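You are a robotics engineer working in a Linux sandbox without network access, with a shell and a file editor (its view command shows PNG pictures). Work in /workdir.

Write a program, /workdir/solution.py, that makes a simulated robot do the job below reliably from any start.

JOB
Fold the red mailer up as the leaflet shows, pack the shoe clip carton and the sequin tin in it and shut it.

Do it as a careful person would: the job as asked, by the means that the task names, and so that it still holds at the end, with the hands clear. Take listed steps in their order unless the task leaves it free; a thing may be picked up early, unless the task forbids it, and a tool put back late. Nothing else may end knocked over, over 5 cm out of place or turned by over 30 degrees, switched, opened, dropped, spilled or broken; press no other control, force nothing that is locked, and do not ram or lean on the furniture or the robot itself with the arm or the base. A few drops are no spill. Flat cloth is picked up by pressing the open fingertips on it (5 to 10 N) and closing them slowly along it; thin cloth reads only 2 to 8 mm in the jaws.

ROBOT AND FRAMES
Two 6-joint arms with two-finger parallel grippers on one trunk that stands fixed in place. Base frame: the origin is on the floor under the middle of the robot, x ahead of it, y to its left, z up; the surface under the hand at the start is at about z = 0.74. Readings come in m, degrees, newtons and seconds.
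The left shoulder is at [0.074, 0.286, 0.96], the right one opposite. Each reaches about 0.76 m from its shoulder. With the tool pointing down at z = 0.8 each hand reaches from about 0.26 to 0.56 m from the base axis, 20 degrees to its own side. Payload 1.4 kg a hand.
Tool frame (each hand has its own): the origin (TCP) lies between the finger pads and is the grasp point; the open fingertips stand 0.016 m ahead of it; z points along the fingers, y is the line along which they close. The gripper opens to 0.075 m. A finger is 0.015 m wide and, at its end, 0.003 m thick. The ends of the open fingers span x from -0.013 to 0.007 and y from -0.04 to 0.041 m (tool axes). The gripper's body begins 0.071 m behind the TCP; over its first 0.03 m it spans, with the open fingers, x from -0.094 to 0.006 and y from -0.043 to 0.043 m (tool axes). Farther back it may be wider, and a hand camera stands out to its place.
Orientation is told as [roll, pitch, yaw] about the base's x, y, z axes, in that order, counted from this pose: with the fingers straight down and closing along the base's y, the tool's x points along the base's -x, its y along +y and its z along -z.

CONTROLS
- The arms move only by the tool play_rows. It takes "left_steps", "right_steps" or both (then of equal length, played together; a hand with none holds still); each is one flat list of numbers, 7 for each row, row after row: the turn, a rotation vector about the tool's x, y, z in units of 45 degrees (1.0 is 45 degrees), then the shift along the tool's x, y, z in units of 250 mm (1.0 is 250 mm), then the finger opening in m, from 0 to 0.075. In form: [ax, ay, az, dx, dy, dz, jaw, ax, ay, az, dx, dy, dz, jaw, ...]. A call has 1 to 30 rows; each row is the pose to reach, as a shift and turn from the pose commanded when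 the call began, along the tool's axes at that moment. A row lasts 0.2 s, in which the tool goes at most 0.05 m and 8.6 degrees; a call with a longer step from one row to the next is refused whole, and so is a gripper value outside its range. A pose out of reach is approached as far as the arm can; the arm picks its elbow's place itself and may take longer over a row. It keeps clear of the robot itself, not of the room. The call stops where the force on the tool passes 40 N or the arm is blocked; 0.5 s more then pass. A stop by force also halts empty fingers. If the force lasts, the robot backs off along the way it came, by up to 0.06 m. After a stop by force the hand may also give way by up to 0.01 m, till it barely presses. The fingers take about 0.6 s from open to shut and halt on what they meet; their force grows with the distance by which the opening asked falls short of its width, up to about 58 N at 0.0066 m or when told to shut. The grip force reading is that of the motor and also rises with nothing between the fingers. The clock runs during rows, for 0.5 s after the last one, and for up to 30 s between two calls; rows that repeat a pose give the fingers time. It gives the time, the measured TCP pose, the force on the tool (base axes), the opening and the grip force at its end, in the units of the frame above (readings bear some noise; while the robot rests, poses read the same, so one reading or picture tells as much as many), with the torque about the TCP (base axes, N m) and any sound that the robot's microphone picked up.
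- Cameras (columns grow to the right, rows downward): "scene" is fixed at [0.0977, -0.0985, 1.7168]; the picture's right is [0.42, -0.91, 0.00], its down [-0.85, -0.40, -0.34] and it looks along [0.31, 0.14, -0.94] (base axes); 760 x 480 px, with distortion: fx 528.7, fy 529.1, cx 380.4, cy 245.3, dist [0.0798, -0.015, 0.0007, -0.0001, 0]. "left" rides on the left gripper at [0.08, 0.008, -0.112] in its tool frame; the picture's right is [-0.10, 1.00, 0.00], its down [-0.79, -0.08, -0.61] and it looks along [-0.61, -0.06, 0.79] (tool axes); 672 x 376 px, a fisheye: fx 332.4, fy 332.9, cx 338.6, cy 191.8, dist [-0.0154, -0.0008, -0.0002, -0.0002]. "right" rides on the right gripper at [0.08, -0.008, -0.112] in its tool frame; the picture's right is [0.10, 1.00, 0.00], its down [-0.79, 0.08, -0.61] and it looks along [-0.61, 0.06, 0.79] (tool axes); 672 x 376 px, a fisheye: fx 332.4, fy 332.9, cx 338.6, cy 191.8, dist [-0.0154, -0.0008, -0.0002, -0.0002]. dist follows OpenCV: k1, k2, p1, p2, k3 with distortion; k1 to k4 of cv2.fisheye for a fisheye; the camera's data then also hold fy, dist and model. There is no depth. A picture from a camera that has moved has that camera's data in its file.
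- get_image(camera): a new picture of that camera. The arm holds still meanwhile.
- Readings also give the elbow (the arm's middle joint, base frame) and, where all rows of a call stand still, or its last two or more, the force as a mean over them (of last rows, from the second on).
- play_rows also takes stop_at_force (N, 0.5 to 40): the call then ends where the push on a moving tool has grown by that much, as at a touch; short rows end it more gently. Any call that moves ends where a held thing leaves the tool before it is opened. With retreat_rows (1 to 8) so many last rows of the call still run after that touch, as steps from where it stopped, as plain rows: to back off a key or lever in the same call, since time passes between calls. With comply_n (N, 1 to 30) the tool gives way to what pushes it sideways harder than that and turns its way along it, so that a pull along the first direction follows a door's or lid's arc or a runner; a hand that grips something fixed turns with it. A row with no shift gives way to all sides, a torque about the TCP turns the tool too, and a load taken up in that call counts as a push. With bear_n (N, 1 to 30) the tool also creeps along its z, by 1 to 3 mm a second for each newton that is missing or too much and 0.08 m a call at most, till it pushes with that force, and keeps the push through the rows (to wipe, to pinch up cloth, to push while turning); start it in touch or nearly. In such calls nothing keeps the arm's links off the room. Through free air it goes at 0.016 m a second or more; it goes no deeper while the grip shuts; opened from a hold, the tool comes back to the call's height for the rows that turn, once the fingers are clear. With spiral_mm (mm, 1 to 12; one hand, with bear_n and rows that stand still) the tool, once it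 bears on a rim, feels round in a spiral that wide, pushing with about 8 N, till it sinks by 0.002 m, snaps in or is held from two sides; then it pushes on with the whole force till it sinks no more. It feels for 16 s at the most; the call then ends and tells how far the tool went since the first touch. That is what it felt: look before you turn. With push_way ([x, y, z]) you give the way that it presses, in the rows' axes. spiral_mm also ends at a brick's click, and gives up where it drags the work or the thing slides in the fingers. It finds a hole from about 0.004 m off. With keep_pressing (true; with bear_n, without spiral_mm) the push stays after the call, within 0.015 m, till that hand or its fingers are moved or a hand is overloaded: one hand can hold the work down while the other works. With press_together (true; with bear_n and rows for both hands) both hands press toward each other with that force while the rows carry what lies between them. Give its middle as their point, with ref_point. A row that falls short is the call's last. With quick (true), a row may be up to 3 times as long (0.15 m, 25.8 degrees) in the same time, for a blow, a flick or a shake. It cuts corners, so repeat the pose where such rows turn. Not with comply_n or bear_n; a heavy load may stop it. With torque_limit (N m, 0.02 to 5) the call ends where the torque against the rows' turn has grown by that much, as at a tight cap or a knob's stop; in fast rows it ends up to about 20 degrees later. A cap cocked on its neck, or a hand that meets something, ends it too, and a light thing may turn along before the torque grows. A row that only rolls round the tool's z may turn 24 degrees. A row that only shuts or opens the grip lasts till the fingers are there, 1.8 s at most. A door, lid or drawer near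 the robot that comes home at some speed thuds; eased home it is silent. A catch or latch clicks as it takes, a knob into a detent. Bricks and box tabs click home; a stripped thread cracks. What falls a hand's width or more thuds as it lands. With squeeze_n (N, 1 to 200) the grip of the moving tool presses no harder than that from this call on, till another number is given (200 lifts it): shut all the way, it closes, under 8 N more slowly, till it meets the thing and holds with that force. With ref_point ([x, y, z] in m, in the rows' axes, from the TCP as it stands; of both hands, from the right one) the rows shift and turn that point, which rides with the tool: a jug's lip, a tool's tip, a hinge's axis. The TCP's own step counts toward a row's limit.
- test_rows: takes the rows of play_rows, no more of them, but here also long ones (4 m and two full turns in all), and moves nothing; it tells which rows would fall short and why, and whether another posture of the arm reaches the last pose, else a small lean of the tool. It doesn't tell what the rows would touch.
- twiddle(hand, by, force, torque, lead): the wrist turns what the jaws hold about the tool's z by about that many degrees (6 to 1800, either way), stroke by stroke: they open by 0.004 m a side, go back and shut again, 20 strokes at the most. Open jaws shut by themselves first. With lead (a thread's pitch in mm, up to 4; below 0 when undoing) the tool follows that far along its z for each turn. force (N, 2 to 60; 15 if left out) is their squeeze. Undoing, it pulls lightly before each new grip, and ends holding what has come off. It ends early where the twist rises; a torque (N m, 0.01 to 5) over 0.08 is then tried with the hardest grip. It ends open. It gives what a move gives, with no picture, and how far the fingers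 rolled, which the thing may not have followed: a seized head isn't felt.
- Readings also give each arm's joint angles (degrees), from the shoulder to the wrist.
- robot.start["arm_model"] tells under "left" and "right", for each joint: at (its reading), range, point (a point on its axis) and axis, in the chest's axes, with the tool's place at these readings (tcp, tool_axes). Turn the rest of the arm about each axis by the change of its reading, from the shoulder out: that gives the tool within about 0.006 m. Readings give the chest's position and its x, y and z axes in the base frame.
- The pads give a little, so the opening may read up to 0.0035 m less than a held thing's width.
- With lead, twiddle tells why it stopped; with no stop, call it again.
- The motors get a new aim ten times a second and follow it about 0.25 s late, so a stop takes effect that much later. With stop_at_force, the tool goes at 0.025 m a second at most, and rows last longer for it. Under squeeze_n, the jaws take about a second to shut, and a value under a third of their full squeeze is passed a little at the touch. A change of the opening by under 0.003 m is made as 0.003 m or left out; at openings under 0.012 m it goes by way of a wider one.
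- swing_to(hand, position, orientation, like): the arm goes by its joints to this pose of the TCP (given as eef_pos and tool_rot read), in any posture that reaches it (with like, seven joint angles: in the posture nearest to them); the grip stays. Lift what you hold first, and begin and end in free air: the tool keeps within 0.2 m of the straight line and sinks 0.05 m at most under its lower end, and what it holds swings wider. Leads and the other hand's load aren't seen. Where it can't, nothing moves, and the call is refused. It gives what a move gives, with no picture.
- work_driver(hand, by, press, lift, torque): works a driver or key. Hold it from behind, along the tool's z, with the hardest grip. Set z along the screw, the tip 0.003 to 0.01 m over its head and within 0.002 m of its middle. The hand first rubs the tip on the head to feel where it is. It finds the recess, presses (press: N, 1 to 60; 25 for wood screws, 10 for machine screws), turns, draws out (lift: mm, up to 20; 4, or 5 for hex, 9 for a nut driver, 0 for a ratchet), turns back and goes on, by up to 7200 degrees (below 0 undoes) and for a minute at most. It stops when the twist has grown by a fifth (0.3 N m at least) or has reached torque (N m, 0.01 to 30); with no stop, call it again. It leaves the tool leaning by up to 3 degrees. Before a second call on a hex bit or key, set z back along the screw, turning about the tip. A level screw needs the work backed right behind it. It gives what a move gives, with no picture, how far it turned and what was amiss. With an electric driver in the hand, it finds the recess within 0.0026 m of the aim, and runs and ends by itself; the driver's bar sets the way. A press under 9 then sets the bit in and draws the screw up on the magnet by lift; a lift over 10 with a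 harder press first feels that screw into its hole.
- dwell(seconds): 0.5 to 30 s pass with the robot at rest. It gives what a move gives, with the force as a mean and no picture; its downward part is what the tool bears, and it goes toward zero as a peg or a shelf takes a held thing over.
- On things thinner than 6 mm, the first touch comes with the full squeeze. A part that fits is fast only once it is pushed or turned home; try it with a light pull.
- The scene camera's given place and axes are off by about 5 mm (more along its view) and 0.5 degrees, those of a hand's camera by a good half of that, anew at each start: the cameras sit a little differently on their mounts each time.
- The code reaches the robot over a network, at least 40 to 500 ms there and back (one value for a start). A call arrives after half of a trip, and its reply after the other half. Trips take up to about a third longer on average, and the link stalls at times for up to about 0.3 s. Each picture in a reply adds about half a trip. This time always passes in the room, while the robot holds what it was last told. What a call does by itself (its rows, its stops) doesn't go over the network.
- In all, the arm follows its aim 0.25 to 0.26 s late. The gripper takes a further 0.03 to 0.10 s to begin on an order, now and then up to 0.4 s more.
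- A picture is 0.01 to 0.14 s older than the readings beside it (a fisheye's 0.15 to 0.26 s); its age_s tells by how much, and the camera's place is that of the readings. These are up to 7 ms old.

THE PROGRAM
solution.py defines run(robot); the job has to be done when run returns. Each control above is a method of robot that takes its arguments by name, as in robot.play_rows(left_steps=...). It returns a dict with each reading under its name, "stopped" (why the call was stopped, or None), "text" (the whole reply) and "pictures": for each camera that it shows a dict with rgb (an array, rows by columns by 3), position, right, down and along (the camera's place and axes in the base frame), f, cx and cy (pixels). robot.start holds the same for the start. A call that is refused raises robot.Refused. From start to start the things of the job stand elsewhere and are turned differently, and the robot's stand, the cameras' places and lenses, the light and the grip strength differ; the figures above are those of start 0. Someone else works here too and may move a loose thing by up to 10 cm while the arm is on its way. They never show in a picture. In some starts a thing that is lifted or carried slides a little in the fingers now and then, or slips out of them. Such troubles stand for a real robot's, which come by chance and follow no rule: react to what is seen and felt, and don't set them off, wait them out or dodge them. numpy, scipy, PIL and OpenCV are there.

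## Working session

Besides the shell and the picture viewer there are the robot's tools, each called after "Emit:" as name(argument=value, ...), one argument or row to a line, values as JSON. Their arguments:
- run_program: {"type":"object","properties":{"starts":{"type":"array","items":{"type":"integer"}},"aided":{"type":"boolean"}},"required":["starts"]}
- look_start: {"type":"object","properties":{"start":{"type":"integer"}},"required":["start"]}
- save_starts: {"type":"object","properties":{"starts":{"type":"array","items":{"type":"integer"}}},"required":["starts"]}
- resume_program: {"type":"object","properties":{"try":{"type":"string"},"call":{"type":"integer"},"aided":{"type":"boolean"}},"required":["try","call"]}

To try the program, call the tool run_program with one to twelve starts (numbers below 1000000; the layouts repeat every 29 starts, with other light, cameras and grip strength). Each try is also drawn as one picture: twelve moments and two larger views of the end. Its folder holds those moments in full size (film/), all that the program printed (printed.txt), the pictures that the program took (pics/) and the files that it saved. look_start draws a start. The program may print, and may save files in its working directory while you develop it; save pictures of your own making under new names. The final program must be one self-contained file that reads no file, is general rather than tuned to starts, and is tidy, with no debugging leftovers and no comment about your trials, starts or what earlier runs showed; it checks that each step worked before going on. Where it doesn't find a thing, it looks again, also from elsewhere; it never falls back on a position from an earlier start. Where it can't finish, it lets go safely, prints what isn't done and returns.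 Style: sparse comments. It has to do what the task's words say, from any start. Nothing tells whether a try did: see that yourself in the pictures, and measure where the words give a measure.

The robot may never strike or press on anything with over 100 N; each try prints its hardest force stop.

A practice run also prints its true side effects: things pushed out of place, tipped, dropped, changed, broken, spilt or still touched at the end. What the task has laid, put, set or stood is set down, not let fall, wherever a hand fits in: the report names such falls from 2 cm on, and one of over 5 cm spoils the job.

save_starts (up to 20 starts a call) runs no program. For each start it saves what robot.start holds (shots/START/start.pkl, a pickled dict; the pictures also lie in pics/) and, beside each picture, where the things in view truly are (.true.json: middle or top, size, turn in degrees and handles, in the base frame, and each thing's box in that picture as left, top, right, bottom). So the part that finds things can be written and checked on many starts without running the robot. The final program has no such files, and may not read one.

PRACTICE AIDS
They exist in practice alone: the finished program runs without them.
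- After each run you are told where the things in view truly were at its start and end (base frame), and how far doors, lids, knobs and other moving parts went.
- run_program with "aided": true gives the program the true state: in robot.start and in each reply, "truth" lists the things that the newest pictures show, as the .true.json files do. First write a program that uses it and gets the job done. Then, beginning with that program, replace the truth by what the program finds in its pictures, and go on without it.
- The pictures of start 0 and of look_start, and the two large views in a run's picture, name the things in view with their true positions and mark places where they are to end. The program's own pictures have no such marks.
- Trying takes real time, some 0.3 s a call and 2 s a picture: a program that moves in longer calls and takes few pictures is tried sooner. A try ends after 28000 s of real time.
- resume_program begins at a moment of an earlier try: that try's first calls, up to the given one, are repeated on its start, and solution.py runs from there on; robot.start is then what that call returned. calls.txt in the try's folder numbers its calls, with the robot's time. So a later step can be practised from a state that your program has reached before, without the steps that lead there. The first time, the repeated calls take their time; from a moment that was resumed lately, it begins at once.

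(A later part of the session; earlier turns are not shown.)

```bash
cd /workdir && cat src/b_vis.py
```

```text
CARD = 2.7
STEPS = np.array([(1, 0, 0), (0, 1, 0), (0, 0, 0.5), (0.7, 0.7, 0), (0.7, -0.7, 0)])


class Panel:
    """One flat part of the blank: u runs toward the lid, v to the left."""

    def __init__(self, name, parent, pivot, outward, outline, cuts):
        self.name, self.parent = name, parent
        self.pivot = np.array([*pivot, 0.0])
        self.axis = np.cross([*outward, 0.0], Z)
        self.outline = np.array([[*p, 0.0] for p in outline])
        ends = np.roll(self.outline, -1, 0)
        along = ends - self.outline
        self.normals = np.cross(along, Z) / np.linalg.norm(along, axis=1)[:, None]
        self.normals *= np.sign(((self.outline - self.outline.mean(0)) * self.normals).sum(1))[:, None]
        points, normals, cut = [], [], []
        for a, d, n, kind in zip(self.outline, along, self.normals, cuts):
            count = int(np.linalg.norm(d) / 4) if kind != '-' else 0
            points += [a + d * (i + 0.5) / count for i in range(count)]
            normals += [n] * count
            cut += [kind == 'c'] * count
        self.rim, self.rim_normals = np.reshape(points, (-1, 3)), np.reshape(normals, (-1, 3))
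        self.cut = np.array(cut, bool)
        self.contour = np.concatenate([np.linspace(a, b, int(np.linalg.norm(b - a) / 40) + 1, endpoint=False)
                                       for a, b in zip(self.outline, ends)])


def make_panels():
    def both(half):
        return half + [(u, -v) for u, v in half[::-1]]

    panels = [
        Panel('base', None, (0, 0), (1, 0), both([(-51.5, 88.2), (51.5, 88.2)]), 'ffff'),
        Panel('front', 'base', (-51.5, 0), (-1, 0), both([(-110, 11), (-110, 85), (-51.5, 85)]), 'cfffc-'),
        Panel('back', 'base', (51.5, 0), (1, 0), both([(51.5, 85), (110.2, 85)]), 'ffff'),
        Panel('lid', 'back', (110.2, 0), (1, 0), both([(110.2, 77.2), (210, 77.2)]), 'fff-'),
        Panel('tuck', 'lid', (210, 0), (1, 0), both([(210, 72.4), (245, 72.1), (257, 65.3), (263, 52)]), 'ccccccc-')]
    for s, side in (1, 'left '), (-1, 'right '):
        def add(name, parent, v, outline, cuts):
            parent = parent if parent in ('base', 'front', 'back', 'lid') else side + parent
            panels.append(Panel(side + name, parent, (0, s * v), (0, s), [(u, s * w) for u, w in outline], cuts))

        ear = [(54.5, 85), (55.8, 132.2), (92, 132.2), (106.7, 108), (108.2, 85)]
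        add('front ear', 'front', 85, [(-u, v) for u, v in ear], 'cccc-')
        add('back ear', 'back', 85, ear, 'cccc-')
        add('outer', 'base', 88.2, [(-52.4, 88.2), (-52.4, 147.3), (52.4, 147.3), (52.4, 88.2)], 'cfc-')
        add('top', 'outer', 147.3, [(-48, 147.3), (-48, 154.1), (48, 154.1), (48, 147.3)], 'cfc-')
        add('inner', 'top', 154.1, [(-47.8, 154.1), (-45.8, 211.4), (-11, 211.4), (11, 211.4), (45.8, 211.4),
                                    (47.8, 154.1)], 'cc-cc-')
        add('wing', 'lid', 77.2, [(113, 77.2), (114, 82), (124, 101), (138, 116.8), (160, 126.5), (186, 126.5),
                                  (203, 77.2)], '-ccccc-')
    return {panel.name: panel for panel in panels}


PANELS = make_panels()
CREASES = list(PANELS)[1:]


def unfold(place, angles):
    """The pose (R, t) of every panel, for the base's place (x, y, yaw) and the creases' angles."""
    poses = {'base': (rot(Z, place[2]), np.array([place[0], place[1], TABLE + CARD / 2]))}
    for name, angle in zip(CREASES, angles):
        panel = PANELS[name]
        R, t = poses[panel.parent]
        turned = R @ rot(panel.axis, angle)
        poses[name] = turned, t + (R - turned) @ panel.pivot
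    return poses


def hand_hulls(p, R, jaw, side):
    """Convex parts of a hand, as corner points."""
    def block(xs, ys, zs):
        return [(x, y, z) for x in xs for y in ys for z in zs]

    parts = [block((-94, 6), (-43, 43), (-75, -96)), block((-73, -15), (-29, 29), (-96, -200)),
             block((64, 98), (8 * side - 16, 8 * side + 16), (-122, -156)) + block((0,), (-10, 10), (-125, -145))]
    for s in (-1, 1):
        y = s * jaw / 2
        parts.append(block((-5, 6), (y, y + 3 * s), (0,)) + block((-50, 6), (y, y + 11 * s), (-40,))
                     + block((-80, 6), (y, y + 22 * s), (-65, -75)))
    return [p + np.array(part) @ R.T for part in parts]


class View:
    APEX = np.array([[6.0, -39.6, -0.2], [6.0, 39.6, -0.2]])

    def __init__(self, picture, arm=None):
        self.data, self.arm, self.rgb = picture, arm, picture['rgb']
        if arm:
            self.q, self.width = arm.q - PLAY * arm.lead, arm.width
        self.given = np.array(picture['position']) * 1e3, Rotation.from_matrix(
            np.array([picture['right'], picture['down'], picture['along']]).T).as_matrix()
        image = self.rgb.astype(np.float32) + 6
        self.redness = np.clip(3 * (0.72 - image[..., 1] / image[..., 0]), 0, 1)
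        self.colour = np.log(image)
        self.light = self.colour[..., 0].copy()
        wooden = (image[..., 0] > 1.25 * image[..., 2]) & (image[..., 0] > 70)
        self.evidence = np.where(self.redness > 0.6, 1, np.where(wooden, -1, -0.3)).astype(np.float32)

    def camera(self, errors):
        if self.arm:
            return self.arm.camera(*self.arm.pose(self.q, errors), errors)
        return self.given[0] + errors[:3], exp(errors[3:]) @ self.given[1]

    def lens(self, q):
        d = self.data
        k = d['dist']
        if d['model'] == 'fisheye':
            r = np.hypot(q[..., 0], q[..., 1]) + 1e-12
            t = np.arctan2(r, q[..., 2])
            t2 = t * t
            s = t * (1 + t2 * (k[0] + t2 * (k[1] + t2 * (k[2] + t2 * k[3])))) / r
            x, y = q[..., 0] * s, q[..., 1] * s
        else:
            z = np.maximum(q[..., 2], 1.0)
            a, b = q[..., 0] / z, q[..., 1] / z
            r2 = np.minimum(a * a + b * b, 2.0)
            s = 1 + r2 * (k[0] + r2 * (k[1] + r2 * k[4]))
            x = a * s + 2 * k[2] * a * b + k[3] * (r2 + 2 * a * a)
            y = b * s + k[2] * (r2 + 2 * b * b) + 2 * k[3] * a * b
        return np.stack([d['f'] * x + d['cx'], d['fy'] * y + d['cy']], -1)

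    def project(self, points):
        return self.lens((points - self.c) @ self.C)

    def apexes(self, errors):
        c, C = self.arm.camera(np.zeros(3), np.eye(3), errors)
        return self.lens((self.APEX - c) @ C)

    def fingertips(self):
        """Pixels of the two open fingertips, or None."""
        if not self.arm or self.width < OPEN - 1:
            return None
        found = []
        for x, y in np.round(self.apexes(np.zeros(23))).astype(int):
            patch = cv2.resize(self.rgb[y - 28:y + 32, x - 28:x + 28].max(2).astype(np.float32),
                               None, fx=4, fy=4, interpolation=cv2.INTER_CUBIC)
            dark, light = np.percentile(patch[-40:], 8), np.percentile(patch[:60], 25)
            labels = cv2.connectedComponents((patch < (dark + light) / 2).astype(np.uint8))[1]
            ys, xs = np.nonzero(labels == np.bincount(labels[-1], minlength=2)[1:].argmax() + 1)
            if light - dark < 40 or not len(ys):
                return None
            span = xs[ys == ys.min() + 8]
            if ys.min() < 4 or not 0 < len(span) < 50:
                return None
            found.append([x - 28.5 + (span.mean() + 0.5) / 4, y - 28.5 + ys.min() / 4])
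        return np.array(found)

    def screen(self, arms):
        """Mark the pixels that the robot's own parts cover."""
        self.covered = np.zeros(self.light.shape, np.uint8)
        ball = np.array([(x, y, z) for x in (-30, 30) for y in (-30, 30) for z in (-30, 30)])
        for arm in arms:
            p, R = arm.pose()
            hulls = hand_hulls(p, R, arm.width, arm.side)
            joints = arm.forward(arm.q)[3]
            if arm is self.arm:
                hulls = hulls[:1] + hulls[3:]
            else:
                hulls += [np.r_[a + ball, b + ball] for a, b in zip(joints[1:5], joints[2:])]
            for hull in hulls:
                hull = ((hull[:, None] + hull) / 2).reshape(-1, 3)
                hull = hull[(hull - self.c) @ self.C[:, 2] > 10]
                if len(hull):
                    cv2.fillConvexPoly(self.covered, cv2.convexHull(self.project(hull).astype(np.int32)), 1)
        self.covered = cv2.dilate(self.covered, np.ones((9, 9), np.uint8)).astype(np.float32)
        self.evidence *= 1 - self.covered

    def overlap(self, poses):
        """How many square millimetres of the mailer's outline fall on red, less those that do not."""
        contours = [PANELS[name].contour @ R.T + t for name, (R, t) in poses.items()]
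        pixels = (8 * self.project(np.concatenate(contours))).astype(np.int32)
        mask = np.zeros(self.light.shape, np.uint8)
        for polygon in np.split(pixels, np.cumsum([len(c) for c in contours])[:-1]):
            cv2.fillPoly(mask, [polygon], 1, shift=3)
        return cv2.mean(self.evidence, mask)[0] * cv2.countNonZero(mask) * self.grain ** 2

    def support(self, poses, names):
        """How many millimetres of these panels' edges are found, less some for those that are not."""
        _, uv, n, _, clear = self.edges(poses, names)
        found = self.contrast(uv, n, clear, np.arange(-2.5, 3)).max(1, initial=0)
        return 4 * ((np.minimum(2 * found, 1) - 0.4) * np.where(clear, 1, 0.4)).sum()

    def spot(self, name, centre, span, floor=0.0):
        """The best match (score, x, y, yaw) for the carton or the tin within span of a place."""
        x, y = np.meshgrid(*(c + np.arange(-s - 80, s + 81, 2.0) for c, s in zip(centre, span * np.ones(2))), indexing='ij')
        uv = self.project(np.dstack([x, y, 0 * x + TABLE + floor + (9 if name == 'tin' else 14)])).astype(np.float32)
        r, g, b = np.moveaxis(cv2.remap(self.colour, uv, None, cv2.INTER_LINEAR), -1, 0)
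        seen = (cv2.remap(self.covered, uv, None, cv2.INTER_LINEAR, borderValue=1) == 0) & (np.maximum(r, b) > 3.4)
        wood = seen & (r - b > 0.2) & (r - g < 0.45)
        if wood.sum() < 300:
            return 0, *centre[:2], 0
        blur, weight = partial(cv2.blur, ksize=(201, 201)), np.float32(wood + 0.02)
        warm, gold, bright = (f - blur(np.where(wood, f, np.median(f[wood])) * weight) / blur(weight) for f in (r - b, g - b, g))
        pale, blue, yellow, lit = (np.clip(f, 0, 1) * seen for f in (
            np.minimum(-gold / 0.1 - 0.5, 3 - (r - g) / 0.2), -warm / 0.3 - 1.8, gold / 0.2, 2 + bright / 0.25))
        slope = np.hypot(x - self.c[0], y - self.c[1]) / (self.c[2] - TABLE)
        u, v = np.mgrid[-76:77:2, -76:77:2]

        def mean(image, region):
            return cv2.matchTemplate(np.float32(image), np.float32(region / region.sum()), cv2.TM_CCORR)

        def match(yaw):
            a, c = np.tensordot(rot(Z, -yaw)[:2, :2], [u, v], 1)
            if name == 'tin':
                out = np.hypot(a, c) - 27
                score = mean(blue, out < 0) - mean(np.maximum(pale, blue) + 0.3 * ~seen, (out > 9) & (out < 25))
            else:
                out = np.maximum(abs(a) - 47.5, abs(c) - 24)
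                band, ends = (out < 0) & (c < -10), (abs(abs(a) - 63.5) < 8.5) & (abs(c - 7) < 17)
                score = (mean(pale * lit - 3 * blue, (out < 0) & ~band) * (0.55 + 0.5 * mean(yellow, band))
                         - 0.3 * mean(pale, band) - 0.4 * mean(pale, ends)
                         - mean(0.6 * pale + 0.3 * yellow + 0.1 * ~seen, (out > 0) & (out < 20)))
            score = score - 0.15 * (slope[38:-38, 38:-38] - 2).clip(0)
            i, j = np.add(np.unravel_index(score.argmax(), score.shape), 38)
            return score.max(), x[i, j], y[i, j], yaw

        if name == 'tin':
            return match(0)
        rough = max(map(match, range(0, 360, 15)))[3]
        return max(map(match, rough + np.arange(-10, 11, 2.5)))

    def edges(self, poses, names):
        """The visible edge points of the red faces, with their pixels and outward pixel normals."""
        P, N, T, owner, cut, edge_on = [], [], [], [], [], []
        for name in names:
            panel, (R, t) = PANELS[name], poses[name]
            facing = (self.c - t - R @ panel.outline.mean(0)) @ R[:, 2]
            P.append((panel.rim + np.sign(facing) * CARD / 2 * Z) @ R.T + t)
            N.append(panel.rim_normals @ R.T)
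            T.append(np.cross(R[:, 2], N[-1]))
            owner += [list(PANELS).index(name)] * len(panel.rim)
            cut.append(panel.cut)
            edge_on += [abs(facing) < 8] * len(panel.rim)
        P, N, T, cut, owner = *map(np.concatenate, (P, N, T, cut)), np.array(owner)
        uv = self.project(P)
        n = (self.project(P + T) - uv)[:, ::-1] * [1, -1]
        n /= np.linalg.norm(n, axis=1)[:, None] + 1e-9
        n *= np.sign(((self.project(P + N) - uv) * n).sum(1))[:, None]
        ray = P - self.c
        far = np.linalg.norm(ray, axis=1)
        across = np.cross(T, ray / far[:, None])
        across *= np.sign((across * N).sum(1))[:, None]
        hidden = self.depth(P - across, poses) < far - 3
        backed = np.isfinite(self.depth(P + 2.5 * across, poses))
        pale = cut & (-(N * ray).sum(1) / far * CARD * self.data['f'] / far > 1.5)
        pixel = np.clip(uv.round().astype(int), 0, np.array(self.light.shape[::-1]) - 1)
        ok = ~hidden & (np.abs(pixel - uv).max(1) < 1) & (self.covered[pixel[:, 1], pixel[:, 0]] == 0)
        ok &= (ray @ self.C[:, 2] > 0) & ~np.array(edge_on)
        return P[ok], uv[ok], n[ok], owner[ok], (pale | ~backed)[ok]

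    def depth(self, points, poses):
        """How far the rays through these points run till they meet the mailer."""
        rays = points - self.c
        rays /= np.linalg.norm(rays, axis=1)[:, None]
        nearest = np.full(len(rays), np.inf)
        for name, panel in PANELS.items():
            R, t = poses[name]
            eye, ways = (self.c - t) @ R, rays @ R
            far = (np.sign(eye[2]) * CARD / 2 - eye[2]) / (ways[:, 2] + 1e-12)
            spot = eye + far[:, None] * ways
            inside = (spot @ panel.normals.T < (panel.outline * panel.normals).sum(1) + 0.3).all(1) & (far > 0)
            nearest = np.where(inside, np.minimum(nearest, far), nearest)
        return nearest

    def contrast(self, uv, n, clear, s):
        """How much each place along the normals looks like the edge of a red face."""
        def sample(image, shift):
            at = uv[:, None] + (s + shift)[..., None] * n[:, None]
            return map_coordinates(image, at[..., ::-1].transpose(2, 0, 1), order=1, cval=np.nan)

        inside, outside = sample(self.redness, -1.2), sample(self.redness, 1.2)
        step = np.abs(sample(self.light, -1.2) - sample(self.light, 1.2))
        score = np.maximum(inside - outside, 0) + ~clear[:, None] * np.minimum(1.5 * step, 0.6) * inside * outside
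        return np.nan_to_num(score * (sample(self.covered, 0) == 0))


class Belief:
    """One Kalman filter for the arms' and cameras' errors, the mailer's place and its creases."""
    SCENE, PLACE, ANGLES = slice(46, 52), slice(52, 55), slice(55, 55 + len(CREASES))
    LOCAL = np.array([0.7, 0.7, 0.5, 0.14, 0.14, 0.14])

    def __init__(self, arms):
        self.arms = arms
        spread = np.r_[0.5, 1.2, 0.7, 4, 2.5, 2.5, 20, 15, 15, 0.7, 1, 3, 3, 3, 0.35, 0.35, 0.35, self.LOCAL]
        self.P = np.diag(np.r_[spread, spread, 5, 5, 7, 0.5, 0.5, 0.5, 10, 10, 3, np.full(len(CREASES), 0.3)] ** 2)
        self.x = np.zeros(len(self.P))
        for arm in arms:
            part = self.part(arm)
            arm.errors = self.x[part]
            H = self.slopes(lambda e: arm.pose(np.radians([25, 35, 90, 55, 85, 0]), e)[0], arm.errors)
            gain = self.P[part, part] @ H.T
            self.P[part, part] -= gain @ np.linalg.solve(H @ gain + 8 ** 2 * np.eye(3), gain.T)
        self.place, self.angles = self.x[self.PLACE], self.x[self.ANGLES]
        self.place[0] = 400

    def part(self, arm):
        return slice(0, 23) if arm is self.arms[0] else slice(23, 46) if arm else self.SCENE

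    @staticmethod
    def slopes(function, x):
        zero = function(x)
        return np.array([(function(x + d) - zero) * 100 for d in np.eye(len(x)) / 100]).T

    def reset(self, index, value, spread):
        self.P[index, :] = self.P[:, index] = 0
        index = np.arange(len(self.x))[index]
        self.x[index], self.P[index, index] = value, np.square(spread)

    def sensitivity(self, view, poses, P, uv, n, owner):
        """How far each edge pixel moves along its normal with each number of the state."""
        g = np.array([((view.project(P + d) - uv) * n).sum(1) * 10 for d in np.eye(3) / 10]).T
        part = self.part(view.arm)

        def camera(e):
            c, C = view.camera(e)
            return np.r_[c, np.radians(log(C @ view.C.T))]

        H = np.zeros((len(P), len(self.x)))
        H[:, part] = -np.c_[g, np.cross(P - view.c, g)] @ self.slopes(camera, self.x[part])
        H[:, self.PLACE] = np.c_[g[:, :2], np.radians(np.cross(P - poses['base'][1], g)[:, 2])]
        for i, name in enumerate(PANELS):
            own = owner == i
            while name != 'base' and own.any():
                panel, (R, t) = PANELS[name], poses[name]
                lever = np.cross(P[own] - t - R @ panel.pivot, g[own]) @ (R @ panel.axis)
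                H[own, self.ANGLES.start + CREASES.index(name)] = np.radians(lever)
                name = panel.parent
        return H

    def prepare(self, view):
        view.c, view.C = view.camera(self.x[self.part(view.arm)])
        view.screen(self.arms)
        view.grain = np.linalg.norm(view.c - [*self.place[:2], TABLE + 30]) / view.data['f']

    def search(self, views, doubtful=(), reach=16):
        """The place and the angles that best explain the red areas, from a wide search."""
        prior = np.r_[self.place, self.angles]
        for view in views:
            view.c, view.C = view.camera(self.x[self.part(view.arm)])

        def worth(x, names=()):
            poses = unfold(x[:3], x[3:])
            away = np.log1p(((x - prior) / 8) ** 2).sum()
            return sum(v.overlap(poses) + (8 * v.support(poses, names) if names else 0) for v in views) - 150 * away

        def climb(x, step):
            best = worth(x)
            while step > 0.9:
                trials = [x + np.r_[step * way, 0 * prior[3:]] for way in np.r_[STEPS, -STEPS]]
                values = [worth(trial) for trial in trials]
                if max(values) > best:
                    x, best = trials[np.argmax(values)], max(values)
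                else:
                    step /= 2
            return x

        starts = [prior + np.r_[a * reach, b * reach, c * reach / 4, 0 * prior[3:]] for a, b, c in np.indices((3, 3, 3)).reshape(3, -1).T - 1]
        x = max((climb(start, 16) for start in sorted(starts, key=worth)[-1 - reach // 30:]), key=worth)
        for span in 150, 25:
            for name in doubtful:
                i = 3 + CREASES.index(name)
                names = [name] + [n for n in CREASES if PANELS[n].parent == name]
                angles = x[i] + np.arange(-span, span + 1, 5 if span > 50 else 2.5)
                most = 92 if name in ('front', 'back') else 125
                trials = [np.r_[x[:i], angle, x[i + 1:]] for angle in angles if -25 < angle < most]
                if name.endswith('top'):
                    names = [PANELS[name].parent, *names]
                    grid = np.mgrid[-3:4, -4:5].reshape(2, -1).T * ([14, 22] if span > 50 else [3, 5])
                    grid = grid + ([48, 92] if span > 50 else [x[i - 1], x[i] + x[i + 1]])
                    trials = [np.r_[x[:i - 1], outer, 0.44 * fold, 0.56 * fold, x[i + 2:]] for outer, fold in grid]
                x = max(trials + [x], key=lambda trial: worth(trial, names))
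            x = climb(x, 4)
        return x

    def update(self, view, guess=None):
        """Fit the state to a picture. Returns the numbers of matched and of expected edge points."""
        part = self.part(view.arm)
        if view.arm:
            self.reset(slice(part.stop - 6, part.stop), 0, self.LOCAL)
        prior, firm = self.x.copy(), np.linalg.inv(self.P)
        base, pull = firm.copy(), np.zeros(len(prior))
        tips = view.fingertips()
        if tips is not None:
            H = np.zeros((4, len(prior)))
            H[:, part] = self.slopes(lambda e: view.apexes(e).ravel(), prior[part])
            base += H.T @ H
            pull = H.T @ (tips - view.apexes(prior[part])).ravel()
        if guess is not None:
            self.place[:] = guess
        view.c, view.C = view.camera(self.x[part])
        for share in 1, 1, 0.6, 0.4, 0.25, 0.15, 0.08, 0.04, 0, 0:
            poses = unfold(self.place, self.angles)
            P, uv, n, owner, clear = view.edges(poses, PANELS)
            if len(P) < 10:
                self.x[:] = prior
                return 0, 0
            H = self.sensitivity(view, poses, P, uv, n, owner)
            width = np.minimum(2.5 * np.sqrt(((H @ self.P) * H).sum(1)), 45) * share + 3
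            s = np.arange(-width.max() - 1, width.max() + 1.1, 0.5)
            score = view.contrast(uv, n, clear, s)
            k = (score * (1 - 0.4 * np.abs(s) / width[:, None]) * (np.abs(s) < width[:, None])).argmax(1)
            k, i = np.clip(k, 1, len(s) - 2), np.arange(len(k))
            a, b, c = score[i, k - 1], score[i, k], score[i, k + 1]
            d = s[k] + 0.5 * np.clip(0.5 * (a - c) / (a - 2 * b + c - 1e-9), -1, 1)
            trust = (b > 0.2) * np.where(clear, 1, 0.3) / 1.5 ** 2
            change, scale = np.zeros(len(prior)), width / 4
            for _ in range(6):
                w = trust / (1 + ((d - H @ change) / scale) ** 2) / np.maximum(1, scale / 2)
                info = base + H.T @ (H * w[:, None])
                change = np.linalg.solve(info, H.T @ (w * d) + pull - base @ (self.x - prior))
            self.x += change
            view.c, view.C = view.camera(self.x[part])
        self.P = np.linalg.inv(info)
        good = (trust > 0) & (np.abs(d - H @ change) < 1.5)
        return (good & clear).sum(), clear.sum()

    def absorb(self, view):
        """Take in a picture of the mailer at rest, if it fits."""
        x, P = self.x.copy(), self.P.copy()
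        matched, expected = self.update(view, self.search([view], reach=30)[:3])
        if matched < max(0.65 * expected, 40):
            self.x[:], self.P = x, P

    def fit(self, views, doubtful=()):
        """Fit the state to pictures, searching more widely while they disagree with it. Tells whether they agree."""
        x, P = self.x.copy(), self.P.copy()
        best = 0, x, P
        for reach in (16, 80) if doubtful else (0, 16, 80):
            found = self.search(views, doubtful, reach) if reach else x[self.PLACE.start:]
            self.reset(self.PLACE, found[:3], [4, 4, 1.5])
            self.reset(self.ANGLES, found[3:], [4 if name in doubtful else 2 for name in CREASES])
            matched, expected = np.array([self.update(view) for view in views]).T
            share = matched.sum() / max(expected.sum(), 60)
            if share > best[0] and (matched > np.maximum(0.6 * expected, 30)).any():
                best = share, self.x.copy(), self.P
            self.x[:], self.P = x, P.copy()
            if best[0] > 0.8:
                break
        self.share, self.x[:], self.P = best
        return self.share > 0
```

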